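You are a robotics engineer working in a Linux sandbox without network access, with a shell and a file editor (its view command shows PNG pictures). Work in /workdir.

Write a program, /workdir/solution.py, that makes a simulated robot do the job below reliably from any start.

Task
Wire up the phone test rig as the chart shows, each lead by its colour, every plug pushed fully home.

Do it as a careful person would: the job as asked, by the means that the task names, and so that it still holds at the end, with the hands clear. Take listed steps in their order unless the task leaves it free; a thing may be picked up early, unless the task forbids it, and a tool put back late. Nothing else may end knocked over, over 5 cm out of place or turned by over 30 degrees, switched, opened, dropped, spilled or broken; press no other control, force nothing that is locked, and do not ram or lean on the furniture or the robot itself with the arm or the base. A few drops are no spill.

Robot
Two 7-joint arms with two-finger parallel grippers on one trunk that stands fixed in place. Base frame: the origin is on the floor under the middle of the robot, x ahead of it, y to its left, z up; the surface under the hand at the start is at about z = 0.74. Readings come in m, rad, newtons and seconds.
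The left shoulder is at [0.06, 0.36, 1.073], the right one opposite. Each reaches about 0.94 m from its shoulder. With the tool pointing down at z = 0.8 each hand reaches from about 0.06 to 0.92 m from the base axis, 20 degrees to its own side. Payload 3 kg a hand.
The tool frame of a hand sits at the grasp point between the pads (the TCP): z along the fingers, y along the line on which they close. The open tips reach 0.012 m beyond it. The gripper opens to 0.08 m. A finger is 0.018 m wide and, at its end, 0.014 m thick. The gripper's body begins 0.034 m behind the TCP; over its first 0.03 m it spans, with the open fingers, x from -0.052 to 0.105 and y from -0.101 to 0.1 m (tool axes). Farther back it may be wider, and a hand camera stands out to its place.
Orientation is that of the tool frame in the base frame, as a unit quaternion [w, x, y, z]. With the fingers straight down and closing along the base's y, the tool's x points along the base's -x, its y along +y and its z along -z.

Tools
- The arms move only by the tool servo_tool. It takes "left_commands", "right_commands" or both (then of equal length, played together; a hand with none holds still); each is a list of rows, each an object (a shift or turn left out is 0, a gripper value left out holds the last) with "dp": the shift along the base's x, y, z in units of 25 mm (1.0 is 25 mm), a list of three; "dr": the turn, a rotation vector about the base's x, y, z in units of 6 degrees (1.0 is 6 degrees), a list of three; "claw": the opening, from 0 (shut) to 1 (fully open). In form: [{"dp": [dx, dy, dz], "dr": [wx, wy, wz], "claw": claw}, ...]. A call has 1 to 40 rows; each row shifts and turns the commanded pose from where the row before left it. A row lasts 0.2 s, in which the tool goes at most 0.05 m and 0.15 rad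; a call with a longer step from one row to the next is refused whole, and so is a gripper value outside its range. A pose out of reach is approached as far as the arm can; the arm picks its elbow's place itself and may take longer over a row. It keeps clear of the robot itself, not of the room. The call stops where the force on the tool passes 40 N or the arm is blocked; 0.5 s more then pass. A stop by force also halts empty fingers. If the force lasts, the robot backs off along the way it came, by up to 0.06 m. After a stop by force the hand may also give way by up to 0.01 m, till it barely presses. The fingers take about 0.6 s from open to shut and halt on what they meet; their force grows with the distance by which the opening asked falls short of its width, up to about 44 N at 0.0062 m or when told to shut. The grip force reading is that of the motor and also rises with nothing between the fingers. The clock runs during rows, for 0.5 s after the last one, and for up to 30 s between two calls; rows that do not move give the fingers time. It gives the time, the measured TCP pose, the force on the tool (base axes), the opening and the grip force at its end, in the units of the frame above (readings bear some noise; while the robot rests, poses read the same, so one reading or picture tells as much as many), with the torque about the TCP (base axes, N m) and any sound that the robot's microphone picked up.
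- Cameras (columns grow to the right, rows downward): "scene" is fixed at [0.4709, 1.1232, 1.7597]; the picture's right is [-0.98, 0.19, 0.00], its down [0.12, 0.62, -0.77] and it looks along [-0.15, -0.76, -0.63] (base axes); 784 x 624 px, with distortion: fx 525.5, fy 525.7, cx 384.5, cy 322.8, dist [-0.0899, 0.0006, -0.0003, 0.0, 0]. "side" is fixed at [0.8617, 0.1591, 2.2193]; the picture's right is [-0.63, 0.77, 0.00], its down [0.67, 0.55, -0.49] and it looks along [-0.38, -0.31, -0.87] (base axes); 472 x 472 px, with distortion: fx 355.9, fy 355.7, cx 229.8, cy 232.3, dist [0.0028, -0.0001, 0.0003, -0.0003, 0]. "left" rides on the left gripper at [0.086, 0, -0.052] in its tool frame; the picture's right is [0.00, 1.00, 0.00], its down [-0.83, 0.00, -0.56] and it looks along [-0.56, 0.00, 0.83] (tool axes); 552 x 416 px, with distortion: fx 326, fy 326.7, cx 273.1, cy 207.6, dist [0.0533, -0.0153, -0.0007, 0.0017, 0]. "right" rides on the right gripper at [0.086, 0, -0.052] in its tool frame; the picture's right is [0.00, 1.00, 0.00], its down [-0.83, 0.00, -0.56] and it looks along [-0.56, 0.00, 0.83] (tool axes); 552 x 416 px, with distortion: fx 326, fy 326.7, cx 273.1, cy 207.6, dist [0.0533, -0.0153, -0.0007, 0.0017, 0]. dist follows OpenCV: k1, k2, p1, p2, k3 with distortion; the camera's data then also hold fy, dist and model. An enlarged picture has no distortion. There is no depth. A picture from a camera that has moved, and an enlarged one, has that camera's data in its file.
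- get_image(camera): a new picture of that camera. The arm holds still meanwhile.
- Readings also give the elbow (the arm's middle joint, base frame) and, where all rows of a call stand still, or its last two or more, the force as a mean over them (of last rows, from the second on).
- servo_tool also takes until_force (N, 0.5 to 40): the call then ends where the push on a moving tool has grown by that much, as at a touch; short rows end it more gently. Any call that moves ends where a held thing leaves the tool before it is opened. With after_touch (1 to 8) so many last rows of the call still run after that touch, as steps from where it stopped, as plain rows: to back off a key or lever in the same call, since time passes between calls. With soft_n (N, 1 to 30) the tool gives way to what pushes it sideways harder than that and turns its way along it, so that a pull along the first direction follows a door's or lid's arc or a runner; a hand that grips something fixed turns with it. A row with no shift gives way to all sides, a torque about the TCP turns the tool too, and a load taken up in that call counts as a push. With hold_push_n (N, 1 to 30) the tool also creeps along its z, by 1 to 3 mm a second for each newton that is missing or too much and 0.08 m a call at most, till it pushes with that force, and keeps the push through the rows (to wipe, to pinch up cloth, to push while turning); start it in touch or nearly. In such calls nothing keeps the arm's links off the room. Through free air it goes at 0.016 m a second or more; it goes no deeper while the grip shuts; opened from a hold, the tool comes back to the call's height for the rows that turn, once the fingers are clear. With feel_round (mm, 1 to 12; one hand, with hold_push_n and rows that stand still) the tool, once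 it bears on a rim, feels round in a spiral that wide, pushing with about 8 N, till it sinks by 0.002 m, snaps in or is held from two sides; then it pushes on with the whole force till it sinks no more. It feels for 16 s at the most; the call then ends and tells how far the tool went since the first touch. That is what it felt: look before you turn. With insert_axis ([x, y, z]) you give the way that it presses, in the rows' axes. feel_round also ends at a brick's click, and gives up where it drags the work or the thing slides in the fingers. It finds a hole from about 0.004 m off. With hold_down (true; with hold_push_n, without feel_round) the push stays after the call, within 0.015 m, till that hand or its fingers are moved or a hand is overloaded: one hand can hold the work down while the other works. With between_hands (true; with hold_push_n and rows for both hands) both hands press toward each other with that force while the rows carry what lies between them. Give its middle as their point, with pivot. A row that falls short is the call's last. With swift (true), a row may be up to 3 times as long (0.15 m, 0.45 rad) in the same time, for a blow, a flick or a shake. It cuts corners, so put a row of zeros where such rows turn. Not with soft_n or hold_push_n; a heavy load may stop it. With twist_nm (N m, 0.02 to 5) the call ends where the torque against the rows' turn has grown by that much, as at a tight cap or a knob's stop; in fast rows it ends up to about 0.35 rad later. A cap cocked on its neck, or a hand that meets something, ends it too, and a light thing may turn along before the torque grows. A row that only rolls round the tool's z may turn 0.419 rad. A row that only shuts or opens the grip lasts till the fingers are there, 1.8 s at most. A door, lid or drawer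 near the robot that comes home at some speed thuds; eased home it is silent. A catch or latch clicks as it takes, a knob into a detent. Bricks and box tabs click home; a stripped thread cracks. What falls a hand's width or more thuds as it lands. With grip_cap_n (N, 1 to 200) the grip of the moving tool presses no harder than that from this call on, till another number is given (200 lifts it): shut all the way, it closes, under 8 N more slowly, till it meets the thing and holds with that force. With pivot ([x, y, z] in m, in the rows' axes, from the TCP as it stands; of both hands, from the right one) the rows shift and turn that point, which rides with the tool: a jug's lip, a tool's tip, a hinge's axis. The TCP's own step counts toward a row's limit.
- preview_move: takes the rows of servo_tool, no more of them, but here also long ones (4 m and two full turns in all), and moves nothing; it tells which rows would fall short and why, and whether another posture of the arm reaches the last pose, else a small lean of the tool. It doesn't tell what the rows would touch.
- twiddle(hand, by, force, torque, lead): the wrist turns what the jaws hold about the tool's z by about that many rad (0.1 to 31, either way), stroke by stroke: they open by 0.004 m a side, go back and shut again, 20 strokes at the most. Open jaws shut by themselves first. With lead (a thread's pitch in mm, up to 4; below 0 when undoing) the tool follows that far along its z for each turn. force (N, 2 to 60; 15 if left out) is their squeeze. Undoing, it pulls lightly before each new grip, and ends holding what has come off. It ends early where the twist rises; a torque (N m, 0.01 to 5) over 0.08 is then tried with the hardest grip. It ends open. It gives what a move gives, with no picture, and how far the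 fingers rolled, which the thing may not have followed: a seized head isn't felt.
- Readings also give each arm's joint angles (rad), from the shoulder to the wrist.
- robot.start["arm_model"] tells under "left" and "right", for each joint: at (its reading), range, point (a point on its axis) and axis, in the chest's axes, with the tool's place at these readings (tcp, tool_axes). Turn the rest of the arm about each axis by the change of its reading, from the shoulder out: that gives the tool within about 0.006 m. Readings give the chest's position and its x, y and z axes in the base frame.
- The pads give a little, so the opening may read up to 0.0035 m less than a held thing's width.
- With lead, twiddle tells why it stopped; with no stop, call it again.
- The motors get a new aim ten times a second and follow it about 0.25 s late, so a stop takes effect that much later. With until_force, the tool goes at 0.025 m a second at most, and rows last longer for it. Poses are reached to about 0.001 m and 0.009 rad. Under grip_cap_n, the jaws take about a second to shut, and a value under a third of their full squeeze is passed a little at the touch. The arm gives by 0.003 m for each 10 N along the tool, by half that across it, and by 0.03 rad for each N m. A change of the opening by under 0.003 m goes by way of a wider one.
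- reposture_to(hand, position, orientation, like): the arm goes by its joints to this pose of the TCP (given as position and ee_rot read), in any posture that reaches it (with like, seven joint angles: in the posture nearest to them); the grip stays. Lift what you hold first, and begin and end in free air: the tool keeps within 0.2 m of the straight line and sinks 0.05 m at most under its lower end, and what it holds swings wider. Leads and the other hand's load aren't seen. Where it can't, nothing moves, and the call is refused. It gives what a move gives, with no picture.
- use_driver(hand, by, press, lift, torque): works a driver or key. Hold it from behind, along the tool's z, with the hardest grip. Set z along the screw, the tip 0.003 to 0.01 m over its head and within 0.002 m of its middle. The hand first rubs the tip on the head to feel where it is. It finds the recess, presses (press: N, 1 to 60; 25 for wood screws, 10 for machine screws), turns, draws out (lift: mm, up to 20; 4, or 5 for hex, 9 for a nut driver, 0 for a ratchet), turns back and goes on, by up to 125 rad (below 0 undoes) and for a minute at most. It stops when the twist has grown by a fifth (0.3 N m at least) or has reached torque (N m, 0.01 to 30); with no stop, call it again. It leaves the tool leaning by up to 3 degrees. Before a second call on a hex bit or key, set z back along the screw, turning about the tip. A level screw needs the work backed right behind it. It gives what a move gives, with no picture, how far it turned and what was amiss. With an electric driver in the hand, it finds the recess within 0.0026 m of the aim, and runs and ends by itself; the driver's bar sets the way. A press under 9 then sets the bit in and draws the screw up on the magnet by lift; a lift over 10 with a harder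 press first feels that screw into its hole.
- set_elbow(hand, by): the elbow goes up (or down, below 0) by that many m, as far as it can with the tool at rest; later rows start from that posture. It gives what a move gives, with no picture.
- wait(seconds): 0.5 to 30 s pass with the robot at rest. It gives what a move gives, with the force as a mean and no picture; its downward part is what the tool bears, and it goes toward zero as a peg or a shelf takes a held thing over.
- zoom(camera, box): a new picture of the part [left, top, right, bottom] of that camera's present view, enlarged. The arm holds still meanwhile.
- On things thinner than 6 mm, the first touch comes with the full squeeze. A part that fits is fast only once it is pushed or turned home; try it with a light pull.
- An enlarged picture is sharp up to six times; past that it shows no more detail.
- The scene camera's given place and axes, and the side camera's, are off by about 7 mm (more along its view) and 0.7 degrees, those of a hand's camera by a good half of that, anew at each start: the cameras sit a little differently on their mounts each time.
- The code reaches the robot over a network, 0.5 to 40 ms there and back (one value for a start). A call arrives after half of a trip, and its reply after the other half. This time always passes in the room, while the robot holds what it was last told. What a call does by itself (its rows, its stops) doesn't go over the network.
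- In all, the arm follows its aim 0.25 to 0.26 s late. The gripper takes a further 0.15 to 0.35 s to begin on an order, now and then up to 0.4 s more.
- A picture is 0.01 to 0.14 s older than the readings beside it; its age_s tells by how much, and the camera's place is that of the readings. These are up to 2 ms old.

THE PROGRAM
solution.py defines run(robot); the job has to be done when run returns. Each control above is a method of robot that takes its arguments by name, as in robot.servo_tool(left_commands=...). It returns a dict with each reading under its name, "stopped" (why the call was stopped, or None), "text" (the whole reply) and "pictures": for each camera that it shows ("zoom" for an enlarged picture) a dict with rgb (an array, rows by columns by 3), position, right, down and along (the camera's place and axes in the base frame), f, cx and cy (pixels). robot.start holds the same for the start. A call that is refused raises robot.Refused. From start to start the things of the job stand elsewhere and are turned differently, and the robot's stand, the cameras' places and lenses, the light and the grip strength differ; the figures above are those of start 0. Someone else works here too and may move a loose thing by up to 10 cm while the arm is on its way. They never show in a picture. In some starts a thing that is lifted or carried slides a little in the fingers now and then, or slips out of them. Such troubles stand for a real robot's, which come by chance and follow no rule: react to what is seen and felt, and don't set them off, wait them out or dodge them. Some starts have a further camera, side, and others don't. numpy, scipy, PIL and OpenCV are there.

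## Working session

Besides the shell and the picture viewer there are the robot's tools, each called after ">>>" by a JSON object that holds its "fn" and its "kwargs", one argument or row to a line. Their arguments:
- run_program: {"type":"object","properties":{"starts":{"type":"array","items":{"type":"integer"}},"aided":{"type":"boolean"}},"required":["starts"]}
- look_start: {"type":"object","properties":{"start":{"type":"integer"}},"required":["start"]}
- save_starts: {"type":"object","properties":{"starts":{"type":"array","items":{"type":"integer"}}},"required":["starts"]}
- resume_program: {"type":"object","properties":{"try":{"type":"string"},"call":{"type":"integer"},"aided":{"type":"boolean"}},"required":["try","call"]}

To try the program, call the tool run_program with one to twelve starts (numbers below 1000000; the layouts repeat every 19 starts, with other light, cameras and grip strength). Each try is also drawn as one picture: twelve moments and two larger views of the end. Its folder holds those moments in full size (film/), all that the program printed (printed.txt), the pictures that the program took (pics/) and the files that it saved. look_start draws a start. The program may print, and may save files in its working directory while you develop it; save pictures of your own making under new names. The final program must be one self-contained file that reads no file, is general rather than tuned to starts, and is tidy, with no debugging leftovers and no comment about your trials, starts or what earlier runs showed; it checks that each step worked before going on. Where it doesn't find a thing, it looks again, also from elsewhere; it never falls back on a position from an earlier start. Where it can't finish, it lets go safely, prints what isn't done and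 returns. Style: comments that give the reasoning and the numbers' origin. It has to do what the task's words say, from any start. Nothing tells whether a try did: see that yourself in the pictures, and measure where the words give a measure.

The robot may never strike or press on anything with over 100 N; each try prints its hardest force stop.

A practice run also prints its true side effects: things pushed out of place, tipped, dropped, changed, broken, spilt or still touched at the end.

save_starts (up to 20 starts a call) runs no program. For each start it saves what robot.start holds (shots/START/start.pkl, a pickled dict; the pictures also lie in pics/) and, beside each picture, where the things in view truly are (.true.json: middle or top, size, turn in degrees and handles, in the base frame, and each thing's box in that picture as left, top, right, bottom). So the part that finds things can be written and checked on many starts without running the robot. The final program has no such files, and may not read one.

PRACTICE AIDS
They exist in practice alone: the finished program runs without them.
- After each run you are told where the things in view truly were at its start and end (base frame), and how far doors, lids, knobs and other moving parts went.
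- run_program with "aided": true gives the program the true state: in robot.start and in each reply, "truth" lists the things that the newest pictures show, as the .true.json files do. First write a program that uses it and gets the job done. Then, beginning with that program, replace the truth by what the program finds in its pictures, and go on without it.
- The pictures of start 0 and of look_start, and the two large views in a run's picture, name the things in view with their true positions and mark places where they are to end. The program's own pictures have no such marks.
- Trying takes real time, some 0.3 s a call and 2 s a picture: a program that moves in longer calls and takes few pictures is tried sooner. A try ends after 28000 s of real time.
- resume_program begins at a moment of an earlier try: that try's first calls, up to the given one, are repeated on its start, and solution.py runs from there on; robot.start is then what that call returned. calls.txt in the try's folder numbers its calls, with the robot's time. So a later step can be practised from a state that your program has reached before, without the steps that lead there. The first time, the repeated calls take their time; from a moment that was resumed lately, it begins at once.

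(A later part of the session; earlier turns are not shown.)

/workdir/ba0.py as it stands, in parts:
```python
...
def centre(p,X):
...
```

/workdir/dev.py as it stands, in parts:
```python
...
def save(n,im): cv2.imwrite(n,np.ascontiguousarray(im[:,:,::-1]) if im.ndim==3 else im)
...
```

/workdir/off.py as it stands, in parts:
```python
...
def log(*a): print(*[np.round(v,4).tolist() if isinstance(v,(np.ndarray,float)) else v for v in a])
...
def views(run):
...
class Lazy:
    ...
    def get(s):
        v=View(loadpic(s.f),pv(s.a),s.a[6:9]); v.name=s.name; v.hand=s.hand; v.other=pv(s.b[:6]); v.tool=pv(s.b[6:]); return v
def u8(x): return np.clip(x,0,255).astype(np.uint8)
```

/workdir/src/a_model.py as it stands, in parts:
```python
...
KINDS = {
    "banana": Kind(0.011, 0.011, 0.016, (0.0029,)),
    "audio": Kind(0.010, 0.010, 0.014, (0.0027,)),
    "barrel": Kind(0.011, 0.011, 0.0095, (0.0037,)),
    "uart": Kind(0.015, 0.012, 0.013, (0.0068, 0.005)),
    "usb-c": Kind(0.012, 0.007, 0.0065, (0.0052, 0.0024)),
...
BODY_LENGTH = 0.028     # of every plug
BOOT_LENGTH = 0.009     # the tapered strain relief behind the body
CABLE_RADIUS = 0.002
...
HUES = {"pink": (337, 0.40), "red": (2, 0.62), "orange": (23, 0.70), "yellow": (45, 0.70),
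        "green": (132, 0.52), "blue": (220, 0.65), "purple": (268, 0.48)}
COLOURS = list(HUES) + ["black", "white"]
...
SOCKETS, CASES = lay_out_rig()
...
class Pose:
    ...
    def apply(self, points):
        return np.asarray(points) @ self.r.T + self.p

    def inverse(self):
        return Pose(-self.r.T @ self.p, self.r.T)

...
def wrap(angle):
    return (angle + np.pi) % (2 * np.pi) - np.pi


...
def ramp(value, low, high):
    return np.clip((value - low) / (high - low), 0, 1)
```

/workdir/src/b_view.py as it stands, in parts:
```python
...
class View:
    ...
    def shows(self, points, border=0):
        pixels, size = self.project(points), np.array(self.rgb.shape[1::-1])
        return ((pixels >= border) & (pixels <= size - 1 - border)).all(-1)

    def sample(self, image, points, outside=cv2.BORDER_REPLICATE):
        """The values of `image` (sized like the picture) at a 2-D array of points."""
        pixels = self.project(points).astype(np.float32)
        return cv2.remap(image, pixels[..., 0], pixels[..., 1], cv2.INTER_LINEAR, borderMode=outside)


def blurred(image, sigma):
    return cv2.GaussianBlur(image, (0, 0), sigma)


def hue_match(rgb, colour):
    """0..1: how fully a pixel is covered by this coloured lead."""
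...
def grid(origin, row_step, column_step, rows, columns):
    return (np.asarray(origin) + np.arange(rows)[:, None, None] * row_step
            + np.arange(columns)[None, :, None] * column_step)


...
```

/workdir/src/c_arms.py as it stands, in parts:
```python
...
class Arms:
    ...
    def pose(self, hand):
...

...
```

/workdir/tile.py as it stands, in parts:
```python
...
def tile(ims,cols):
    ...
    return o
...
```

View /workdir/v/a.png

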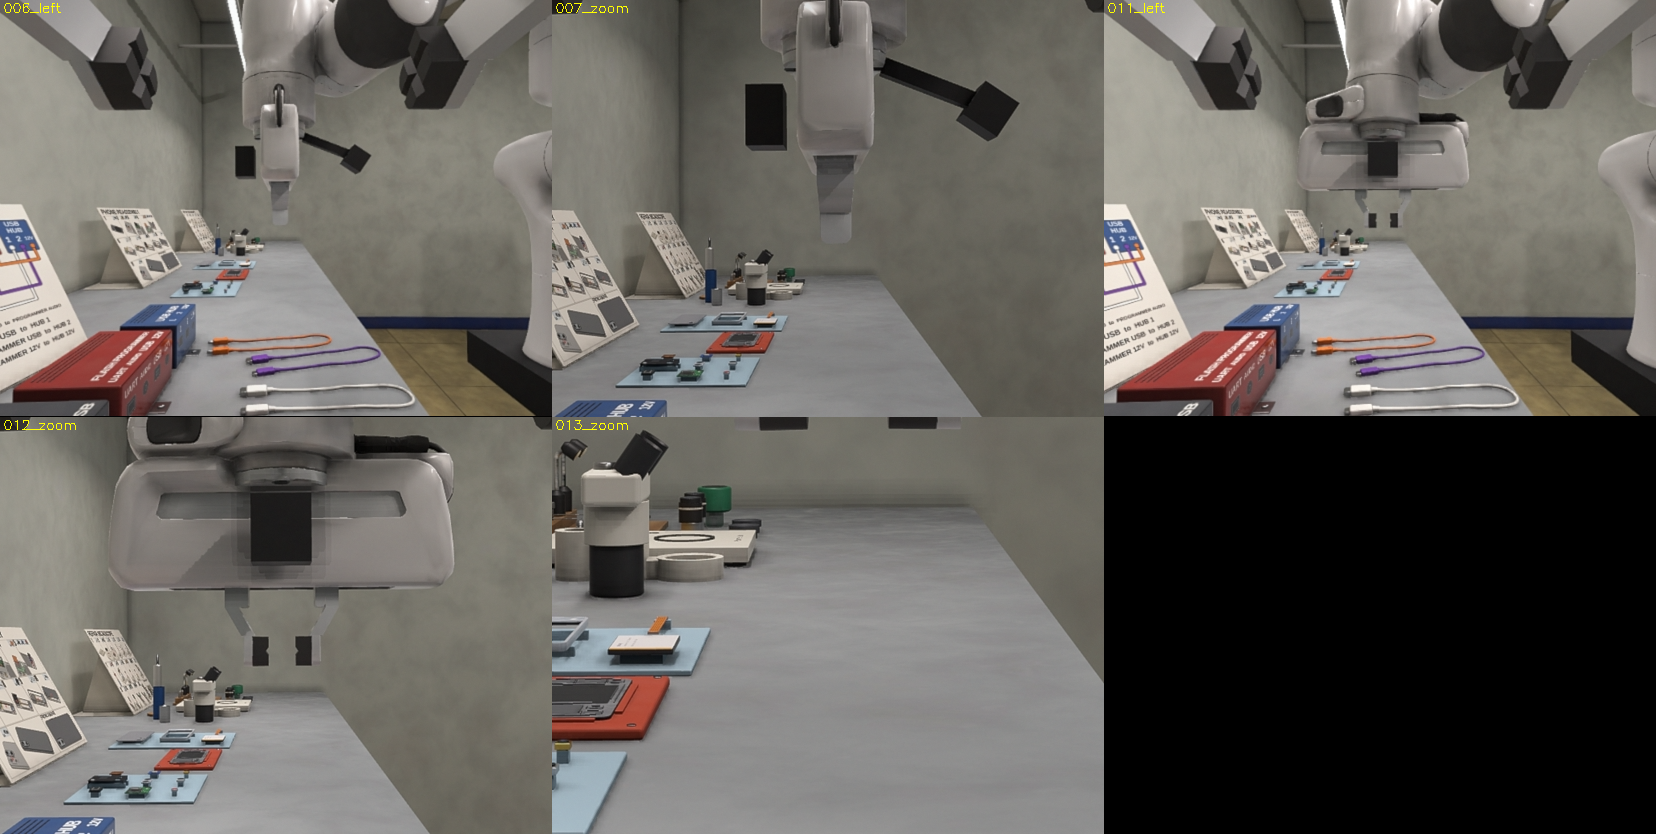

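```bash
cd /workdir; cat > src/d_find.py <<'EOF'
# ---------------------------------------------------------------------------------------------
# Finding leads on the bench
# ---------------------------------------------------------------------------------------------

Plug = namedtuple("Plug", "place heading kind")     # place: the middle of its body, (x, y)
PLUG_LEVEL = 0.005      # a lying plug's middle is 3.5 to 6 mm above the bench
BRACKETS = [np.array([-0.011, (low[1] + high[1]) / 2]) for low, high in CASES.values()]


def search(score, guess, reach, counts, rounds=4):
    """Coarse-to-fine grid search round `guess`; `score` rates an array of trials."""
    reach, counts = np.array(reach, float), np.array(counts)
    for _ in range(rounds):
        trials = guess + np.array(list(product(*map(np.linspace, -reach, reach, counts))))
        scores = score(trials)
        guess, reach, counts = trials[scores.argmax()], 2 * reach / (counts - 1), np.full(len(counts), 5)
    return guess, scores.max()


def placed(trials, points):
    """The plane `points` as each (x, y, angle) trial moves them: trials x points x 2."""
    x, y, angle = np.atleast_2d(trials).T[..., None]
    c, s = np.cos(angle), np.sin(angle)
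    return np.stack([x + c * points[:, 0] - s * points[:, 1], y + s * points[:, 0] + c * points[:, 1]], -1)


def patch(u_range, v_range, step=0.0015, mirrored=False):
    """Points that evenly fill a rectangle, and its mirror image about the u axis if asked."""
    u, v = (np.linspace(a, b, max(2, round((b - a) / step) + 1)) for a, b in (u_range, v_range))
    return np.array(list(product(u, np.r_[v, -v] if mirrored else v)))


def plug_zones(kind):
    """Where a plug seen from above shows its colour (flanks, spine, tail) and where not (rim)."""
    half, end, r = KINDS[kind].width / 2, BODY_LENGTH / 2, CABLE_RADIUS
    flanks = patch((-end + 0.0007, end - 0.0007), (r + 0.001, half - 0.0005), mirrored=True)
    spine = patch((-end + 0.0007, end - 0.0007), (-0.001, 0.001))
    tail = patch((-end - BOOT_LENGTH - 0.004, -end), (-0.001, 0.001))
    rim = np.vstack([patch((-end, end + 0.003), (half + 0.001, half + 0.0035), mirrored=True),
                     patch((-end - 0.006, -end - 0.001), (r + 0.002, half + 0.001), 0.001, mirrored=True)])
    return flanks, spine, tail, rim


class BenchMap:
    """One view squared up on the bench, with a 0..1 map of where each colour of lead lies."""

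    def __init__(self, view, tool, opening, centre, reach, step):
        self.view, self.step = view, step
        self.corner = np.array([min(centre[0] + reach, 0.0), centre[1] + reach])
        rows = int((self.corner[0] - max(centre[0] - reach, -0.34)) / step)     # bench's near edge
        points = grid([*self.corner, PLUG_LEVEL], -step * X, -step * Y, rows, int(2 * reach / step))
        self.points = points[..., :2]
        self.seen = view.shows(points) & ~self.behind_fingers(points, tool, opening)
        rgb = view.sample(view.rgb, points)
        # The bench is plain grey, so a wide median gives its colour under the local light.
        filled = np.where(self.seen[..., None], rgb, np.median(rgb[self.seen], 0))
        coarse = cv2.resize(filled, None, fx=step / 0.004, fy=step / 0.004, interpolation=cv2.INTER_AREA)
        bench = cv2.medianBlur(np.clip(coarse, 1, 255).astype(np.uint8), 15).astype(np.float32)
        light = cv2.resize(blurred(bench.mean(2), 2), rgb.shape[1::-1])
        self.rgb = rgb
        shade = rgb.mean(2) / light
        plain = ramp((rgb.min(2) + 8) / (rgb.max(2) + 8), 0.68, 0.8)
        self.cover = {colour: hue_match(rgb, colour) for colour in HUES}
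        # Black plastic shows under half the bench's brightness and shadows about three quarters;
        # white plastic shows at least a quarter more.
        self.cover["black"] = plain * ramp(-shade, -0.7, -0.5)
        self.cover["white"] = plain * ramp(shade, 1.08, 1.22)
        metal = np.any([(np.abs(self.points - place) < 0.0135).all(-1) for place in BRACKETS], 0)
        for colour in COLOURS:
            valid = self.seen if colour in HUES else self.seen & ~metal
            self.cover[colour] = (self.cover[colour] * valid).astype(np.float32)
        self.unsure = ~self.seen | metal

    def behind_fingers(self, points, tool, opening):
        eye = tool.inverse().apply(self.view.pose.p)
        rays = tool.inverse().apply(points) - eye
        hidden = False
        for face in (0.012, -0.012):        # the fingers' near and far faces, with 3 mm to spare
            hits = eye + rays * ((face - eye[0]) / np.minimum(rays[..., :1], -1e-6))
            hidden |= (hits[..., 2] < 0.015) & (np.abs(hits[..., 1]) > opening / 2 - 0.003)
        return hidden

    def at(self, image, places):
        pixels = ((self.corner - places) / self.step).astype(np.float32)
        return cv2.remap(image.astype(np.float32, copy=False), pixels[..., 1], pixels[..., 0], cv2.INTER_LINEAR)

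    def others(self, colour):
        """Where a lead of any other colour lies."""
        return np.max([self.cover[other] for other in COLOURS if other != colour], 0)

    def plugs(self, colour, kinds):
        """The plugs of this colour, best match first, each with its 0..1 score."""
        own = blurred(self.cover[colour], 0.0006 / self.step)
        # What lies under another lead may or may not be this one.
        covered = np.max([self.cover[other] for other in HUES if other != colour], 0)
        image = np.maximum(own, 0.5 * np.maximum(covered, self.unsure & self.seen)).astype(np.float32)
        # Blurred by 3 mm a cable alone stays under 0.5, while a plug's body comes close to 1.
        thick = blurred(own, 0.003 / self.step) * blurred(image, 0.003 / self.step)
        found = []
        for _ in range(12):
            if thick.max() < 0.25:
                break
            seed = self.points[np.unravel_index(thick.argmax(), thick.shape)]
            thick[np.linalg.norm(self.points - seed, axis=-1) < 0.014] = 0
            score, fit, kind = max((self.fit_plug(image, seed, kind) for kind in kinds), key=lambda f: f[0])
            flanks = self.at(own, placed(fit, plug_zones(kind)[0])).mean()
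            log('    cand', colour, kind, fit, score, flanks) if score > 0.45 else None  #DBG
            if score > 0.55 and flanks > 0.35:
                found.append((score, Plug(fit[:2], wrap(fit[2]), kind)))
        found.sort(key=lambda f: -f[0])
        return [(score, plug) for i, (score, plug) in enumerate(found)
                if all(np.linalg.norm(plug.place - better.place) > 0.0095 for _, better in found[:i])]

    def fit_plug(self, image, seed, kind):
        zones = plug_zones(kind)
        weights = np.concatenate([np.full(len(zone), weight / len(zone))
                                  for zone, weight in zip(zones, (0.65, 0.1, 0.25, -0.8))])
        fit, score = search(lambda trials: self.at(image, placed(trials, np.vstack(zones))) @ weights,
                            np.array([*seed, 0]), (0.012, 0.012, np.pi), (11, 11, 31))
        return float(score), fit, kind
EOF
cat >> off.py <<'EOF'
KIND_OF=dict(black=['banana'],red=['banana'],yellow=['banana'],green=['banana'],blue=['uart'],pink=['audio'],white=['usb-a','usb-c'],purple=['usb-a','usb-c'],orange=['barrel'])
def draw(m,found,sc=1):
    im=cv2.resize(u8(m.rgb*np.where(m.seen,1,.4)[...,None]),None,fx=sc,fy=sc,interpolation=cv2.INTER_CUBIC)
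    for s,p in found:
        w=KINDS[p.kind].width/2
        q=placed([*p.place,p.heading],np.array([[-.014,-w],[.014,-w],[.014,0],[.03,0],[.014,0],[.014,w],[-.014,w]]))[0]
        px=(((m.corner-q)/m.step+.5)*sc-.5)[:,::-1]
        cv2.polylines(im,[(px*8).astype(np.int32)],True,(0,255,255),1,cv2.LINE_AA,3)
        cv2.putText(im,'%d'%(s*100),tuple(int(v) for v in px[0]+[0,12]),0,.4,(255,255,0),1)
    return im
EOF
cat > t4.py <<'EOF'
from off import *
import time
ims=[]
for s in (1,3,4,7,8,11):
    vs=[v.get() for v in views(f'008_start{s}')]
    for k in (0,2,1,3):
        v=vs[k]; t=time.time()
        m=BenchMap(v,v.tool,.08,(-.15,v.pose.p[1]),.2,.001)
        f=sum([m.plugs(c,KIND_OF[c]) for c in COLOURS],[]); print(s,k,time.time()-t)
        ims.append(draw(m,f))
save('v/a.png',tile(ims[:12],4));save('v/b.png',tile(ims[12:],4))
EOF
python3 t4.py > v/out.txt; grep -v cand v/out.txt | tail -3; awk '/cand/ && $(NF-1)<0.7' v/out.txt
```

```text
11 2 8.492080450057983
11 1 9.631443738937378
11 3 6.298236846923828
    cand red banana [-0.327, -0.1087, 2.8798] 0.4626 0.3665882
    cand red banana [-0.2548, -0.1161, -2.9583] 0.551 0.35021886
    cand red banana [-0.324, -0.0735, -2.9583] 0.4849 0.4076059
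    cand red banana [-0.1838, -0.1134, -3.0631] 0.5176 0.36744624
    cand red banana [-0.3261, -0.1089, 2.8798] 0.4642 0.37779742
    cand red banana [-0.1852, -0.1134, -3.0631] 0.517 0.36706376
    cand orange barrel [-0.0865, 0.1897, -0.2356] 0.6119 0.8274341
    cand orange barrel [-0.1257, 0.1911, -0.0785] 0.5187 0.8428336
    cand orange barrel [-0.1484, 0.1911, -3.0631] 0.5161 0.796988
    cand orange barrel [-0.086, 0.1895, -0.2356] 0.6134 0.83004206
    cand orange barrel [-0.0936, 0.189, -3.1416] 0.5466 0.8567414
    cand orange barrel [-0.2008, 0.1916, -3.1154] 0.5169 0.7646748
    cand orange barrel [-0.1882, 0.1916, -3.1416] 0.492 0.75911975
    cand orange barrel [-0.1844, 0.1907, -0.1047] 0.4938 0.75947154
    cand orange barrel [-0.1484, 0.1912, -3.0631] 0.5172 0.7943094
    cand orange barrel [-0.2007, 0.1916, -3.1154] 0.5167 0.76487917
    cand orange barrel [-0.1466, 0.1915, 0.0] 0.5184 0.80351603
    cand yellow banana [-0.0902, -0.1933, 0.3665] 0.6899 0.9259683
    cand yellow banana [-0.0904, -0.1935, 0.3665] 0.6888 0.93101764
    cand yellow banana [-0.094, -0.1965, -3.0892] 0.5488 0.88510436
    cand black banana [-0.2599, 0.1411, 2.7751] 0.5422 0.7504551
    cand black banana [-0.2581, -0.1271, -2.8013] 0.4569 0.6749004
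    cand black banana [-0.2597, 0.1411, 2.7751] 0.5422 0.7507162
    cand black banana [-0.0896, -0.1897, -2.7751] 0.4836 0.3147782
    cand black banana [-0.1342, -0.1052, 0.0] 0.4798 0.43847215
    cand black banana [-0.108, -0.145, -2.7751] 0.4729 0.33013812
    cand black banana [-0.1412, -0.0647, -3.1678] 0.5112 0.42306384
    cand black banana [-0.2554, -0.0148, 3.0107] 0.4861 0.4151857
    cand white usb-c [-0.2562, -0.1012, 0.0785] 0.5332 0.57318985
    cand white usb-c [-0.1326, 0.1258, -3.0369] 0.5468 0.6190181
    cand white usb-c [-0.3256, -0.1186, -2.9322] 0.4667 0.44602963
    cand white usb-c [-0.27, -0.1014, -3.194] 0.4943 0.6928397
    cand white usb-c [-0.1327, 0.1259, -3.0369] 0.5469 0.6151377
    cand white usb-c [-0.1328, 0.1259, -3.0369] 0.5468 0.61518466
    cand red banana [-0.1526, -0.0688, 0.1309] 0.6442 0.8514717
    cand red banana [-0.1525, -0.0688, 0.1309] 0.6443 0.8538718
    cand red banana [-0.1446, -0.072, -0.0524] 0.6141 0.9609076
    cand red banana [-0.1578, -0.069, 0.1571] 0.6186 0.7139023
    cand red banana [-0.1862, -0.0703, -3.1416] 0.5443 0.42355323
    cand red banana [-0.1558, -0.1118, 0.0785] 0.6395 0.731493
    cand red banana [-0.1858, -0.0703, -3.1416] 0.5449 0.420935
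    cand red banana [-0.184, -0.1116, -3.1678] 0.5271 0.38497326
    cand yellow banana [-0.279, -0.2324, -2.2777] 0.551 0.42004597
    cand yellow banana [-0.2668, -0.2212, 0.6283] 0.5396 0.41969618
    cand yellow banana [-0.1835, -0.1819, -2.8013] 0.5334 0.35910025
    cand yellow banana [-0.2844, -0.2401, -2.1468] 0.5166 0.45475248
    cand yellow banana [-0.2792, -0.2325, -2.2777] 0.5509 0.41538325
    cand yellow banana [-0.1202, -0.1551, 0.4451] 0.6869 0.7725469
    cand yellow banana [-0.2233, -0.2006, 0.2094] 0.5235 0.43483615
    cand yellow banana [-0.2623, -0.218, -2.5133] 0.5437 0.42158177
    cand green banana [-0.1963, -0.209, 2.3562] 0.6273 0.66507226
    cand green banana [-0.189, -0.2175, -0.6283] 0.5433 0.4644812
    cand green banana [-0.1562, -0.2363, 2.4347] 0.498 0.32969552
    cand green banana [-0.2707, -0.1597, 2.3824] 0.482 0.38136932
    cand green banana [-0.2458, -0.1317, 2.4871] 0.4781 0.39312193
    cand green banana [-0.2303, -0.1478, 2.33] 0.4873 0.3661984
    cand blue uart [-0.1829, -0.4484, -2.5395] 0.4609 0.29194093
    cand blue uart [-0.1178, -0.4147, 0.3927] 0.6137 0.5808479
    cand blue uart [-0.172, -0.4356, 0.6283] 0.4652 0.3447021
    cand blue uart [-0.1518, -0.4332, -2.5395] 0.4666 0.3434672
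    cand blue uart [-0.1568, -0.4355, -2.5395] 0.4582 0.3282811
    cand blue uart [-0.1634, -0.3857, -2.8798] 0.4545 0.2922075
    cand black banana [-0.2567, -0.1096, 2.7489] 0.5202 0.8331375
    cand black banana [-0.2568, -0.1096, 2.7489] 0.5199 0.8337823
    cand white usb-c [-0.2065, -0.4281, -1.5708] 0.464 0.668741
    cand white usb-c [-0.2066, -0.4283, -1.5708] 0.462 0.6613856
    cand pink audio [-0.295, -0.4693, -2.2253] 0.4841 0.5031943
    cand pink audio [-0.2751, -0.4952, 2.8013] 0.591 0.4393025
    cand pink audio [-0.2719, -0.4539, -3.194] 0.5113 0.3950724
    cand pink audio [-0.2509, -0.5056, 2.906] 0.5682 0.41888025
    cand pink audio [-0.1308, -0.5195, 0.0] 0.5613 0.36772576
    cand pink audio [-0.253, -0.4525, 2.9322] 0.5469 0.4056081
    cand blue uart [-0.1348, -0.3743, 0.5498] 0.6128 0.6845505
    cand blue uart [-0.2591, -0.4785, -2.7227] 0.4835 0.35066003
    cand blue uart [-0.1128, -0.4101, 0.4974] 0.6918 0.74342096
    cand blue uart [-0.1625, -0.3867, -2.8013] 0.4851 0.34308568
    cand blue uart [-0.2422, -0.4762, 0.4189] 0.4802 0.35418168
    cand purple usb-a [-0.1588, -0.6884, -0.0524] 0.6521 0.63270235
    cand purple usb-c [-0.1608, -0.6467, -0.0524] 0.6513 0.5825055
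    cand purple usb-c [-0.1884, -0.6898, -3.0631] 0.5265 0.39883393
    cand purple usb-c [-0.1886, -0.6898, -3.0631] 0.5265 0.399299
    cand purple usb-c [-0.1862, -0.6428, 2.9845] 0.5017 0.35133883
    cand black banana [-0.0042, -0.3833, 1.7017] 0.4867 0.343818
    cand black banana [-0.0042, -0.3965, -1.6755] 0.4853 0.34622568
    cand black banana [-0.0039, -0.4087, -1.6755] 0.4833 0.31401667
    cand black banana [-0.0039, -0.4173, -1.6755] 0.4822 0.313861
    cand black banana [-0.0039, -0.4313, -1.6755] 0.479 0.3135628
    cand black banana [-0.0039, -0.4463, -1.6755] 0.4742 0.31162158
    cand white usb-c [-0.33, -0.53, 1.5184] 0.66 0.6525323
    cand white usb-c [-0.331, -0.5453, -1.5184] 0.6191 0.6070327
    cand white usb-c [-0.3302, -0.5301, 1.5184] 0.6608 0.6464147
    cand orange barrel [-0.3036, -0.7217, -2.6704] 0.4758 0.42267668
    cand orange barrel [-0.2967, -0.7186, -2.7751] 0.5011 0.39826742
    cand orange barrel [-0.2948, -0.754, 2.9845] 0.4849 0.39948782
    cand orange barrel [-0.1478, -0.7243, -3.1154] 0.5035 0.37921467
    cand orange barrel [-0.1598, -0.7233, -3.0892] 0.5075 0.34392187
    cand orange barrel [-0.2974, -0.7188, -2.7751] 0.502 0.39645845
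    cand purple usb-c [-0.3246, -0.6537, -2.7751] 0.4941 0.40090913
    cand purple usb-c [-0.3246, -0.6907, -3.2201] 0.4699 0.39661902
    cand purple usb-c [-0.3088, -0.65, -2.9322] 0.4851 0.38831988
    cand purple usb-c [-0.2076, -0.652, -3.0107] 0.4816 0.3357961
    cand purple usb-c [-0.1578, -0.6483, 0.0262] 0.6953 0.6481235
    cand purple usb-c [-0.3012, -0.6493, 0.0262] 0.492 0.40500537
    cand white usb-c [-0.3303, -0.7266, -1.5184] 0.6651 0.905409
    cand white usb-c [-0.3303, -0.7268, -1.5184] 0.665 0.9054479
    cand white usb-c [-0.3303, -0.7368, -1.5446] 0.6628 0.9117937
    cand white usb-a [-0.3297, -0.6807, 1.4137] 0.5 0.39056435
    cand white usb-c [-0.3301, -0.7424, -1.5446] 0.655 0.8966281
    cand white usb-c [-0.3302, -0.7168, 1.5446] 0.6481 0.8932507
    cand white usb-a [-0.3297, -0.6809, 1.4137] 0.5002 0.3861499
    cand red banana [-0.2485, 0.0273, 2.1991] 0.4759 0.41419932
    cand red banana [-0.2332, 0.0521, 2.9322] 0.4667 0.40244547
    cand red banana [-0.2438, 0.0217, 2.3038] 0.4969 0.41771516
    cand red banana [-0.0778, -0.0316, 2.7751] 0.6268 0.6997929
    cand red banana [-0.2349, 0.0136, -0.6283] 0.4842 0.4073345
    cand red banana [-0.1595, 0.0155, 2.7227] 0.4886 0.37720832
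    cand orange barrel [-0.1477, 0.1917, 0.0] 0.6993 0.8061117
    cand orange barrel [-0.1548, 0.1917, 0.0] 0.69 0.8003819
    cand orange barrel [-0.1884, 0.1919, -3.1154] 0.6646 0.7815382
    cand orange barrel [-0.1077, 0.1918, -3.1416] 0.6729 0.781522
    cand orange barrel [-0.1466, 0.1918, 0.0] 0.6956 0.8055123
    cand orange barrel [-0.1886, 0.1918, -3.1154] 0.6657 0.781391
    cand yellow banana [-0.1318, -0.1721, 0.1571] 0.6612 0.7675114
    cand yellow banana [-0.156, -0.1784, 0.1047] 0.525 0.3801084
    cand black banana [-0.2483, 0.1374, 2.6704] 0.5494 0.8404355
    cand black banana [-0.1992, -0.0878, -3.1416] 0.6349 0.7408694
    cand black banana [-0.197, -0.1289, -3.194] 0.5687 0.5600114
    cand black banana [-0.1946, -0.0869, 0.1047] 0.6688 0.7304334
    cand black banana [-0.2134, -0.0887, 0.0785] 0.6268 0.55757475
    cand black banana [-0.2484, 0.1374, 2.6704] 0.5506 0.842704
    cand black banana [-0.1182, -0.1628, -2.9322] 0.4781 0.354872
    cand black banana [-0.2178, -0.0899, 0.0262] 0.5986 0.5004593
    cand black banana [-0.1932, -0.129, -3.2201] 0.5548 0.60795474
    cand white usb-a [-0.3269, -0.1039, -1.4399] 0.5586 0.6725489
    cand white usb-a [-0.2301, -0.1083, -3.0892] 0.585 0.8034002
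    cand white usb-c [-0.3294, -0.0714, 1.5184] 0.5877 0.67839664
    cand white usb-a [-0.2507, -0.1065, -0.288] 0.5688 0.6565056
    cand white usb-a [-0.2303, -0.1083, -3.0892] 0.5851 0.80578405
    cand white usb-c [-0.2827, -0.1033, -2.9322] 0.5314 0.4705216
    cand white usb-c [-0.1302, 0.1254, -3.0107] 0.5081 0.49233237
    cand white usb-a [-0.3269, -0.1041, -1.4399] 0.5584 0.67596817
    cand white usb-c [-0.3295, -0.0712, 1.5184] 0.5869 0.6802307
    cand white usb-c [-0.1303, 0.1252, -3.0107] 0.5082 0.50040877
    cand pink audio [-0.138, -0.4274, -0.4712] 0.666 0.8875919
    cand pink audio [-0.1378, -0.4274, -0.4712] 0.666 0.8935532
    cand pink audio [-0.1352, -0.4283, -0.4451] 0.6553 0.94179463
    cand pink audio [-0.1462, -0.4229, -0.4189] 0.6197 0.6701679
    cand pink audio [-0.1666, -0.4157, -0.4451] 0.5702 0.3956922
    cand pink audio [-0.1802, -0.4064, 2.6704] 0.5431 0.3959972
    cand red banana [-0.1181, -0.0611, 2.8274] 0.4967 0.3988093
    cand yellow banana [-0.298, -0.2199, -2.5133] 0.5218 0.40842873
    cand yellow banana [-0.3056, -0.2264, -2.3824] 0.4807 0.4383352
    cand yellow banana [-0.2979, -0.2197, -2.5133] 0.5217 0.39850742
    cand yellow banana [-0.2777, -0.2518, -2.9322] 0.4877 0.40634337
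    cand yellow banana [-0.1614, -0.1782, -2.9583] 0.5267 0.37620756
    cand yellow banana [-0.2776, -0.2093, -2.7227] 0.5121 0.40407217
    cand green banana [-0.1395, -0.2589, -2.906] 0.6116 0.6610513
    cand green banana [-0.159, -0.3013, -3.0369] 0.4857 0.3602666
    cand green banana [-0.1662, -0.2624, -2.9583] 0.473 0.31905606
    cand blue uart [-0.1179, -0.4388, -2.5918] 0.4839 0.3513364
    cand blue uart [-0.1165, -0.4381, -2.5656] 0.484 0.33577034
    cand blue uart [-0.0568, -0.409, 0.2356] 0.6057 0.669557
    cand blue uart [-0.1824, -0.3981, -2.6704] 0.4826 0.34640336
    cand blue uart [-0.0852, -0.4225, 0.4451] 0.4755 0.3881714
    cand blue uart [-0.1653, -0.386, 0.4189] 0.4561 0.28444242
    cand blue uart [-0.0698, -0.3678, 0.2618] 0.661 0.66344714
    cand blue uart [-0.181, -0.3976, -2.6704] 0.4818 0.34628934
    cand black banana [-0.248, -0.1132, 2.6442] 0.5716 0.90034956
    cand black banana [-0.2481, -0.1131, 2.6442] 0.5711 0.8969034
    cand white usb-a [-0.3277, -0.25, -1.5184] 0.6997 0.8544744
    cand white usb-a [-0.328, -0.2432, -1.4661] 0.6962 0.7767324
    cand white usb-a [-0.3276, -0.2604, 1.4923] 0.6879 0.8818048
    cand white usb-a [-0.3281, -0.2424, -1.4661] 0.6966 0.7664203
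    cand white usb-c [-0.3291, -0.1602, 1.4661] 0.6234 0.65395
    cand white usb-c [-0.1974, -0.4238, 1.5446] 0.4882 0.69574577
    cand white usb-a [-0.0141, -0.3724, 1.8064] 0.4625 0.38234162
    cand pink audio [-0.1441, -0.4682, -0.3665] 0.6885 0.85738635
    cand pink audio [-0.3258, -0.401, 2.4347] 0.4696 0.4817166
    cand pink audio [-0.3188, -0.4067, 2.6442] 0.5 0.4415144
    cand pink audio [-0.2618, -0.3817, 2.906] 0.5399 0.4197578
    cand pink audio [-0.185, -0.4071, 2.6965] 0.5278 0.39336976
    cand pink audio [-0.142, -0.4249, 2.9322] 0.643 0.7181538
    cand pink audio [-0.2172, -0.4413, 2.7489] 0.5379 0.40472934
    cand pink audio [-0.3076, -0.4116, 2.8013] 0.5452 0.42915505
    cand pink audio [-0.1775, -0.4587, -0.4189] 0.5292 0.39331236
    cand pink audio [-0.313, -0.4098, 2.7489] 0.5316 0.41167507
    cand orange barrel [-0.2007, -0.6622, -2.8798] 0.5293 0.3842987
    cand orange barrel [-0.1698, -0.6553, 0.1309] 0.663 0.74479866
    cand orange barrel [-0.2021, -0.6625, -2.8536] 0.5294 0.38612756
    cand orange barrel [-0.209, -0.6164, -3.0892] 0.5112 0.35985556
    cand green banana [-0.1549, -0.3033, -3.0369] 0.5023 0.37722266
    cand green banana [-0.1924, -0.3042, -0.0262] 0.5241 0.37813115
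    cand green banana [-0.2082, -0.3057, -2.9583] 0.5162 0.38822103
    cand green banana [-0.1358, -0.3039, -3.1154] 0.6127 0.5597288
    cand green banana [-0.2069, -0.3055, -2.9583] 0.5178 0.383235
    cand blue uart [-0.1444, -0.4586, -2.4609] 0.4734 0.29389617
    cand blue uart [-0.2278, -0.4247, -2.2515] 0.4553 0.38693675
    cand blue uart [-0.1851, -0.3993, -2.6965] 0.496 0.35928035
    cand blue uart [-0.1133, -0.432, -2.7227] 0.4983 0.3245628
    cand blue uart [-0.1716, -0.3888, 0.3927] 0.4644 0.29191932
    cand purple usb-a [-0.0648, -0.6614, 0.1571] 0.6707 0.5090689
    cand purple usb-c [-0.0932, -0.6631, -3.1154] 0.5092 0.36624333
    cand purple usb-c [-0.1586, -0.6738, -3.1416] 0.5192 0.39512625
    cand purple usb-c [-0.0972, -0.6637, -3.0892] 0.5055 0.3694905
    cand purple usb-c [-0.1906, -0.6766, -3.1416] 0.4793 0.30573273
    cand purple usb-c [-0.1474, -0.6726, 0.2094] 0.5156 0.40878862
    cand purple usb-c [-0.1482, -0.6726, 0.2094] 0.5177 0.4186156
    cand purple usb-c [-0.1756, -0.6802, -0.0262] 0.5205 0.39701605
    cand purple usb-c [-0.2082, -0.6857, -2.8013] 0.5148 0.4139158
    cand black banana [-0.2686, -0.6333, -2.8274] 0.5488 0.7170122
    cand black banana [-0.2758, -0.3664, 2.9322] 0.4605 0.5383659
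    cand black banana [-0.2687, -0.6334, -2.8274] 0.5487 0.7140474
    cand white usb-c [-0.0111, -0.3866, 1.6755] 0.5894 0.5679141
    cand white usb-c [-0.011, -0.3868, 1.6755] 0.5903 0.56405145
    cand white usb-c [-0.0112, -0.4167, -1.6493] 0.5454 0.52244556
    cand white usb-c [-0.0111, -0.3868, 1.6755] 0.5895 0.56678575
    cand orange barrel [-0.1661, -0.6118, 0.1833] 0.6544 0.9823509
    cand orange barrel [-0.1663, -0.6121, 0.1571] 0.6546 0.9779738
    cand orange barrel [-0.1662, -0.6121, 0.1571] 0.6545 0.9785724
    cand orange barrel [-0.3255, -0.6451, -2.7751] 0.5272 0.3939321
    cand orange barrel [-0.3261, -0.6887, -2.9322] 0.5408 0.39360356
    cand orange barrel [-0.204, -0.6181, -2.9845] 0.5417 0.40361518
    cand orange barrel [-0.1688, -0.6541, 0.2618] 0.6882 0.7504241
    cand orange barrel [-0.312, -0.6416, 0.1571] 0.5391 0.40542498
    cand orange barrel [-0.3037, -0.6869, 0.2094] 0.5361 0.4050943
    cand orange barrel [-0.3122, -0.6418, 0.1571] 0.5405 0.42015496
    cand purple usb-c [-0.2343, -0.7007, -2.5133] 0.4948 0.40187356
    cand purple usb-c [-0.2344, -0.7008, -2.5133] 0.4952 0.40431014
< truncated lines 232-492 >
... [-0.014, 0.1264, -0.1047] 0.5528 0.56670105
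    cand white usb-c [-0.0151, 0.1262, -0.1047] 0.5516 0.5737623
    cand white usb-c [-0.1262, 0.1262, -3.0107] 0.5746 0.8079963
    cand white usb-c [-0.0448, 0.1268, -3.0631] 0.4689 0.44113407
    cand white usb-c [-0.0349, 0.1265, -3.0631] 0.4705 0.4718958
    cand white usb-a [-0.0965, 0.1322, 0.1833] 0.4508 0.3456927
    cand red banana [-0.0862, -0.062, -0.1047] 0.6469 0.8894531
    cand red banana [-0.0819, -0.0626, -0.1309] 0.6463 0.9622326
    cand red banana [-0.1195, -0.0598, -3.1678] 0.5135 0.3469078
    cand red banana [-0.0819, -0.0626, -0.1309] 0.6463 0.9622326
    cand red banana [-0.183, -0.0898, 2.8798] 0.5137 0.3710773
    cand red banana [-0.1018, -0.1028, -0.1571] 0.6434 0.7072641
    cand red banana [-0.1714, -0.0917, 2.906] 0.5067 0.3557929
    cand red banana [-0.1368, -0.096, 2.9322] 0.5101 0.3546936
    cand red banana [-0.1526, -0.0943, 2.9322] 0.5129 0.3560627
    cand yellow banana [-0.2923, -0.1987, -2.618] 0.5369 0.41364565
    cand yellow banana [-0.2926, -0.1987, -2.618] 0.5364 0.40115848
    cand yellow banana [-0.2819, -0.1938, -2.7227] 0.5266 0.4104499
    cand yellow banana [-0.2783, -0.2338, -3.0369] 0.5307 0.40061653
    cand green banana [-0.2344, -0.3207, -2.7227] 0.4714 0.37903768
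    cand green banana [-0.1632, -0.2984, -2.9845] 0.459 0.32376498
    cand green banana [-0.084, -0.3221, -3.0369] 0.4733 0.31903034
    cand green banana [-0.1305, -0.3334, 0.4189] 0.4542 0.3158207
    cand blue uart [-0.1288, -0.3982, 0.2618] 0.6749 0.67929316
    cand blue uart [-0.1536, -0.4082, -2.7227] 0.4667 0.31559503
    cand blue uart [-0.1885, -0.4132, -2.9322] 0.4583 0.31471503
    cand blue uart [-0.1577, -0.4095, -2.6965] 0.4675 0.31790492
    cand blue uart [-0.1478, -0.3596, 0.288] 0.6021 0.46434173
    cand black banana [-0.2626, -0.1181, 2.8274] 0.5157 0.6114892
    cand black banana [-0.0039, -0.3915, 1.6755] 0.4783 0.3135291
    cand black banana [-0.0039, -0.3972, -1.6755] 0.4773 0.3134431
    cand black banana [-0.0042, -0.4262, -1.7017] 0.4761 0.3374844
    cand black banana [-0.26, -0.1189, 2.8274] 0.5068 0.6464159
    cand white usb-a [-0.0123, -0.2876, 1.7279] 0.609 0.67871135
    cand white usb-a [-0.0123, -0.2875, 1.7279] 0.6091 0.6787672
    cand white usb-a [-0.0124, -0.2874, 1.7279] 0.6094 0.6818887
    cand white usb-a [-0.0124, -0.2982, 1.6755] 0.5007 0.5555183
    cand pink audio [-0.3126, -0.5114, -2.618] 0.5343 0.45705193
    cand pink audio [-0.3072, -0.5455, 3.0107] 0.493 0.4604999
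    cand pink audio [-0.3064, -0.5079, -2.6965] 0.5502 0.39709756
    cand pink audio [-0.2226, -0.5364, 0.1833] 0.5568 0.41186368
    cand pink audio [-0.2002, -0.5263, -2.9322] 0.5497 0.4083471
    cand pink audio [-0.1741, -0.5228, 0.2094] 0.5482 0.4130456
    cand green banana [-0.1688, -0.3097, 0.1047] 0.5406 0.4079096
    cand green banana [-0.1826, -0.3073, 0.288] 0.5364 0.4086614
    cand green banana [-0.1882, -0.3083, -3.0369] 0.5356 0.4180649
    cand green banana [-0.0923, -0.3274, -2.9583] 0.5237 0.38185945
    cand green banana [-0.0948, -0.3281, -2.9583] 0.5229 0.38426295
    cand green banana [-0.1704, -0.3507, -2.906] 0.5144 0.43608737
    cand green banana [-0.1897, -0.3613, -2.8013] 0.504 0.37829047
    cand green banana [-0.164, -0.349, 0.3927] 0.5157 0.4068463
    cand green banana [-0.1346, -0.344, 0.2356] 0.5123 0.37278
    cand blue uart [-0.1317, -0.3562, 0.2618] 0.6747 0.9654412
    cand blue uart [-0.1316, -0.3563, 0.2618] 0.6754 0.9626991
    cand blue uart [-0.1316, -0.3564, 0.2618] 0.675 0.9591502
    cand blue uart [-0.3066, -0.4227, -2.4347] 0.5 0.3858637
    cand blue uart [-0.303, -0.4199, -2.4871] 0.4976 0.36922893
    cand blue uart [-0.1428, -0.3605, 0.288] 0.5863 0.64882064
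    cand blue uart [-0.2928, -0.407, 0.6283] 0.481 0.31199846
    cand blue uart [-0.3044, -0.4212, -2.4609] 0.4985 0.39042795
    cand blue uart [-0.1694, -0.3719, 0.2094] 0.4678 0.30115756
    cand purple usb-c [-0.1786, -0.6768, -2.9845] 0.5254 0.38461518
    cand purple usb-c [-0.1761, -0.6351, -2.9845] 0.4985 0.37468967
    cand purple usb-c [-0.1857, -0.6775, -2.9583] 0.5203 0.4025902
    cand purple usb-c [-0.1908, -0.6355, -2.9845] 0.4897 0.33474842
    cand black banana [-0.2533, -0.3624, 2.7227] 0.5619 0.84067786
    cand black banana [-0.0045, -0.3847, 1.6755] 0.5276 0.37788734
    cand black banana [-0.0045, -0.3846, 1.6755] 0.5277 0.37788692
    cand black banana [-0.0042, -0.4001, -1.6755] 0.5251 0.34947148
    cand black banana [-0.0042, -0.4088, -1.6755] 0.525 0.34941825
    cand black banana [-0.0042, -0.4198, -1.6755] 0.525 0.34941825
    cand black banana [-0.2534, -0.3623, 2.7227] 0.5622 0.83752877
    cand black banana [-0.0042, -0.4342, -1.6755] 0.5241 0.3490658
    cand black banana [-0.0042, -0.4482, -1.6755] 0.519 0.34762216
    cand black banana [0.0006, -0.514, 1.4399] 0.4523 0.36144853
    cand white usb-a [-0.1406, -0.3835, -2.5656] 0.4573 0.7724455
    cand white usb-a [-0.1415, -0.3848, -1.7017] 0.4554 0.7451339
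    cand white usb-a [-0.1402, -0.3832, -2.5656] 0.4573 0.7765077
    cand orange barrel [-0.3255, -0.7781, -2.3562] 0.5139 0.44367144
    cand orange barrel [-0.316, -0.7701, -2.5133] 0.5255 0.40626225
    cand orange barrel [-0.3312, -0.7872, -2.0944] 0.4603 0.456186
    cand orange barrel [-0.32, -0.7731, -2.4609] 0.5316 0.41374856
    cand orange barrel [-0.3036, -0.7633, 0.3927] 0.5217 0.42294732
    cand orange barrel [-0.1568, -0.7204, -3.0107] 0.6023 0.6774981
    cand orange barrel [-0.142, -0.7618, -2.7227] 0.633 0.70495874
    cand purple usb-c [-0.3246, -0.6516, -2.6442] 0.5301 0.4273055
    cand purple usb-c [-0.3185, -0.6487, -2.7227] 0.5241 0.411697
    cand purple usb-c [-0.3186, -0.6488, -2.7227] 0.5237 0.41709223
    cand purple usb-c [-0.3082, -0.6454, 0.2094] 0.5163 0.4100587
    cand purple usb-c [-0.1864, -0.6385, -2.9583] 0.492 0.3367616
    cand purple usb-c [-0.2292, -0.6425, -2.9322] 0.479 0.3525764
    cand black banana [-0.2608, -0.6116, 2.7489] 0.5504 0.72472215
    cand black banana [-0.2582, -0.6127, 2.7489] 0.5505 0.7747229
    cand black banana [-0.0045, -0.6933, 1.6755] 0.4801 0.33190376
    cand black banana [-0.0042, -0.7751, -1.6755] 0.4516 0.29808518
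    cand black banana [-0.0045, -0.6934, 1.6755] 0.48 0.33268258
    cand red banana [-0.1798, -0.1126, -0.6807] 0.6772 0.98112917
    cand red banana [-0.1799, -0.1126, -0.6807] 0.6771 0.97961557
    cand red banana [-0.1797, -0.1129, -0.6807] 0.677 0.981916
    cand red banana [-0.3249, -0.0345, 2.6704] 0.5071 0.35619268
    cand red banana [-0.327, -0.0117, 2.8013] 0.5382 0.39861354
    cand red banana [-0.3154, -0.017, 2.7489] 0.5219 0.35644767
    cand red banana [-0.2423, -0.053, 2.7227] 0.533 0.38330913
    cand red banana [-0.3164, -0.0164, 2.7489] 0.523 0.35018915
    cand red banana [-0.2438, -0.0522, 2.7227] 0.5329 0.38488677
    cand red banana [-0.2608, -0.0433, 2.7751] 0.5092 0.36109912
    cand orange barrel [-0.2032, 0.1962, -3.1416] 0.5528 0.508471
    cand orange barrel [-0.1898, 0.1963, 0.0] 0.5479 0.45157567
    cand orange barrel [-0.1899, 0.1962, 0.0] 0.5575 0.46078643
    cand orange barrel [-0.1842, 0.1961, 0.0] 0.5284 0.42923507
    cand yellow banana [-0.1278, -0.1782, -0.0262] 0.6589 0.8764788
    cand yellow banana [-0.128, -0.1784, -0.0262] 0.6593 0.87016577
    cand yellow banana [-0.1703, 0.1804, -3.1154] 0.4852 0.7925509
    cand yellow banana [-0.1702, 0.1804, -3.1154] 0.4848 0.7926605
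    cand yellow banana [-0.1351, 0.1804, -0.0262] 0.4704 0.7946493
    cand yellow banana [-0.0958, 0.1804, -0.0785] 0.4759 0.80448914
    cand yellow banana [-0.0966, 0.1807, -0.0524] 0.4765 0.7888289
    cand yellow banana [-0.1477, 0.1804, -0.0262] 0.4669 0.76691127
    cand yellow banana [-0.183, 0.1805, -3.1154] 0.4887 0.77810186
    cand yellow banana [-0.0487, 0.1938, -3.194] 0.4689 0.7584364
    cand yellow banana [-0.0802, 0.1807, 0.0] 0.4502 0.7768195
    cand black banana [-0.2665, 0.1243, 2.9322] 0.523 0.5534383
    cand black banana [-0.1397, 0.0098, -3.1678] 0.6825 0.8885253
    cand black banana [-0.1578, -0.0198, -0.0524] 0.6794 0.81487644
    cand black banana [-0.2944, -0.0162, -3.1678] 0.5765 0.5800947
    cand black banana [-0.1574, -0.0197, -0.0524] 0.6785 0.8202092
    cand black banana [-0.1414, 0.0093, -0.0785] 0.6907 0.899021
    cand black banana [-0.1495, -0.019, -3.0892] 0.6725 0.9006666
    cand black banana [-0.1404, 0.0099, -3.1678] 0.6804 0.8911532
    cand black banana [-0.1162, -0.1698, -3.1416] 0.4852 0.40597233
    cand black banana [-0.2946, -0.0163, -3.1678] 0.5773 0.5890921
    cand white usb-a [-0.3302, -0.0337, -1.4137] 0.5108 0.611481
    cand white usb-a [-0.3301, -0.0337, -1.4137] 0.5113 0.6152692
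    cand white usb-c [-0.131, 0.1263, -3.0369] 0.5432 0.5528461
    cand white usb-a [-0.1915, -0.0792, -0.5498] 0.4825 0.36813936
    cand white usb-c [-0.1305, 0.1264, -3.0369] 0.542 0.5480186
    cand red banana [-0.2034, -0.0677, 2.618] 0.5337 0.38333613
    cand red banana [-0.2029, -0.0916, 2.5656] 0.4884 0.45105338
    cand yellow banana [-0.3084, -0.2016, -2.5918] 0.518 0.40770626
    cand yellow banana [-0.3032, -0.1988, -2.6704] 0.5312 0.40510342
    cand yellow banana [-0.3018, -0.2348, 3.0631] 0.4638 0.40984052
    cand yellow banana [-0.2989, -0.1968, -2.7227] 0.5229 0.40014046
    cand yellow banana [-0.1298, -0.2177, -3.194] 0.6276 0.7227343
    cand yellow banana [-0.1622, -0.178, -3.1154] 0.5294 0.37689245
    cand green banana [-0.2898, -0.2597, -2.9583] 0.4773 0.38223827
    cand green banana [-0.1488, -0.3028, -3.0631] 0.4928 0.34925243
    cand green banana [-0.2876, -0.2991, 2.9322] 0.4618 0.3984797
    cand green banana [-0.172, -0.2608, -0.1309] 0.461 0.33137038
    cand blue uart [-0.1066, -0.4183, -2.7489] 0.4687 0.34608084
    cand blue uart [-0.1561, -0.4324, -2.7227] 0.4616 0.334378
    cand blue uart [-0.1316, -0.4186, 0.4189] 0.4664 0.33638045
    cand blue uart [-0.194, -0.4425, -2.7227] 0.4723 0.34903577
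    cand blue uart [-0.1354, -0.4196, 0.4189] 0.468 0.33806977
    cand blue uart [-0.1106, -0.4196, -2.7227] 0.4672 0.3543894
    cand blue uart [-0.0778, -0.3652, 0.2356] 0.6658 0.6604412
    cand black banana [-0.2672, -0.1288, 3.0107] 0.4831 0.49843627
    cand black banana [-0.2676, -0.3739, -3.0107] 0.4818 0.4689323
    cand black banana [-0.0042, -0.3843, 1.7017] 0.4631 0.3411598
    cand black banana [-0.0039, -0.3125, 1.6755] 0.4633 0.3006736
    cand black banana [-0.0039, -0.3965, -1.6755] 0.4724 0.3100126
    cand black banana [-0.0042, -0.424, -1.7017] 0.4604 0.3340811
    cand black banana [-0.0039, -0.3965, -1.6755] 0.4724 0.3100126
    cand black banana [-0.0039, -0.3126, 1.6755] 0.4633 0.30081084
    cand black banana [-0.1718, -0.1106, 2.4347] 0.4576 0.3804083
    cand white usb-a [-0.3294, -0.274, 1.4923] 0.6588 0.7910895
    cand white usb-a [-0.3297, -0.2772, 1.4399] 0.6593 0.7589793
    cand white usb-c [-0.331, -0.2396, -1.5184] 0.6783 0.8901606
    cand white usb-c [-0.331, -0.2397, -1.5184] 0.6784 0.8909805
    cand white usb-a [-0.3298, -0.278, 1.4399] 0.6597 0.7522402
    cand white usb-c [-0.3314, -0.2286, -1.4923] 0.6416 0.78222567
    cand white usb-c [-0.3305, -0.2872, -1.5446] 0.6204 0.8546061
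    cand white usb-c [-0.3315, -0.2098, 1.4923] 0.5875 0.63525516
    cand pink audio [-0.267, -0.5253, -2.4609] 0.5701 0.44137618
    cand pink audio [-0.276, -0.5576, 2.0944] 0.4989 0.48176932
    cand pink audio [-0.264, -0.5228, -2.5133] 0.5735 0.42654192
    cand pink audio [-0.2486, -0.5772, -3.1154] 0.5573 0.43483183
    cand pink audio [-0.1556, -0.5432, -2.7227] 0.5529 0.40063724
    cand pink audio [-0.2637, -0.5226, -2.5133] 0.5734 0.42663443
    cand pink audio [-0.228, -0.5743, -2.9322] 0.5553 0.4037227
    cand pink audio [-0.2465, -0.5127, 0.4189] 0.5641 0.43533406
    cand green banana [-0.1054, -0.309, -0.1571] 0.4617 0.3219848
    cand green banana [-0.1928, -0.3087, -3.0107] 0.453 0.33901843
    cand green banana [-0.1089, -0.3049, 0.0262] 0.4807 0.38899606
    cand green banana [-0.1929, -0.3087, -3.0107] 0.4531 0.3385895
    cand blue uart [-0.2426, -0.4205, -2.5133] 0.4711 0.36254707
    cand blue uart [-0.0788, -0.3664, 0.3142] 0.604 0.61862385
    cand blue uart [-0.2432, -0.4208, -2.5133] 0.4693 0.35744995
    cand blue uart [-0.2424, -0.4204, -2.5133] 0.471 0.36382717
    cand blue uart [-0.2033, -0.4029, 0.2094] 0.461 0.34545568
    cand blue uart [-0.0658, -0.4057, 0.3142] 0.6803 0.6791161
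    cand blue uart [-0.1064, -0.3717, -2.9845] 0.4755 0.33229375
    cand purple usb-a [-0.1895, -0.6619, -0.1309] 0.6833 0.9687468
    cand purple usb-a [-0.1894, -0.662, -0.1309] 0.6824 0.96876806
    cand purple usb-c [-0.3214, -0.6005, 2.9583] 0.5045 0.38880336
    cand purple usb-c [-0.3164, -0.602, 2.9583] 0.5149 0.38849774
    cand purple usb-c [-0.2349, -0.6101, 0.0262] 0.4735 0.33545437
    cand purple usb-c [-0.3126, -0.6031, -0.3927] 0.5219 0.3870438
    cand purple usb-c [-0.2992, -0.6014, -0.1833] 0.5018 0.3629247
    cand black banana [-0.2509, -0.3717, 2.7751] 0.5046 0.7369848
    cand black banana [-0.2497, -0.6201, -2.8013] 0.4564 0.53211755
    cand black banana [-0.2504, -0.3719, 2.7751] 0.5049 0.74508166
    cand black banana [-0.3348, -0.3894, 1.4399] 0.4669 0.33876818
    cand black banana [-0.3348, -0.4329, -1.4399] 0.463 0.33520797
    cand black banana [-0.3348, -0.3893, 1.4399] 0.4669 0.33859983
    cand black banana [-0.3351, -0.4036, -1.4661] 0.4661 0.30973515
    cand black banana [-0.3348, -0.4337, -1.4399] 0.4635 0.3343307
    cand white usb-a [-0.1762, -0.5534, 0.1571] 0.6403 0.57944316
    cand white usb-a [-0.1766, -0.5536, 0.1571] 0.641 0.5830839
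    cand pink audio [-0.1866, -0.5537, 0.5498] 0.5264 0.36762223
    cand pink audio [-0.1998, -0.5603, -2.7751] 0.5378 0.40691113
    cand pink audio [-0.1999, -0.5603, -2.7751] 0.5376 0.40863094
    cand orange barrel [-0.2506, -0.7201, -2.6442] 0.465 0.41401717
    cand orange barrel [-0.2452, -0.7173, -2.7489] 0.4909 0.39209324
    cand orange barrel [-0.1602, -0.7129, 2.9322] 0.513 0.3978909
    cand orange barrel [-0.2408, -0.7521, 3.0107] 0.4689 0.37717167
    cand orange barrel [-0.069, -0.7199, 2.9322] 0.6312 0.71585995
    cand orange barrel [-0.2298, -0.713, -2.9322] 0.4866 0.39083955
    cand orange barrel [-0.0717, -0.7619, 2.9322] 0.6192 0.69821185
    cand orange barrel [-0.1606, -0.7128, 2.9322] 0.5125 0.4017326
    cand purple usb-c [-0.3255, -0.6465, -3.194] 0.481 0.38097447
    cand purple usb-a [-0.2048, -0.6611, -0.1309] 0.6541 0.53177977
    cand purple usb-c [-0.2998, -0.6451, 2.8536] 0.4681 0.3751507
    cand purple usb-c [-0.3256, -0.6466, -3.194] 0.4802 0.39111513
    cand purple usb-c [-0.2304, -0.6605, -3.1416] 0.4749 0.31251258
    cand purple usb-c [-0.2558, -0.6519, -0.0262] 0.4625 0.35906482
    cand black banana [-0.2539, -0.6185, 2.7751] 0.5121 0.74266523
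    cand black banana [-0.254, -0.6184, 2.7751] 0.5125 0.7384653
```

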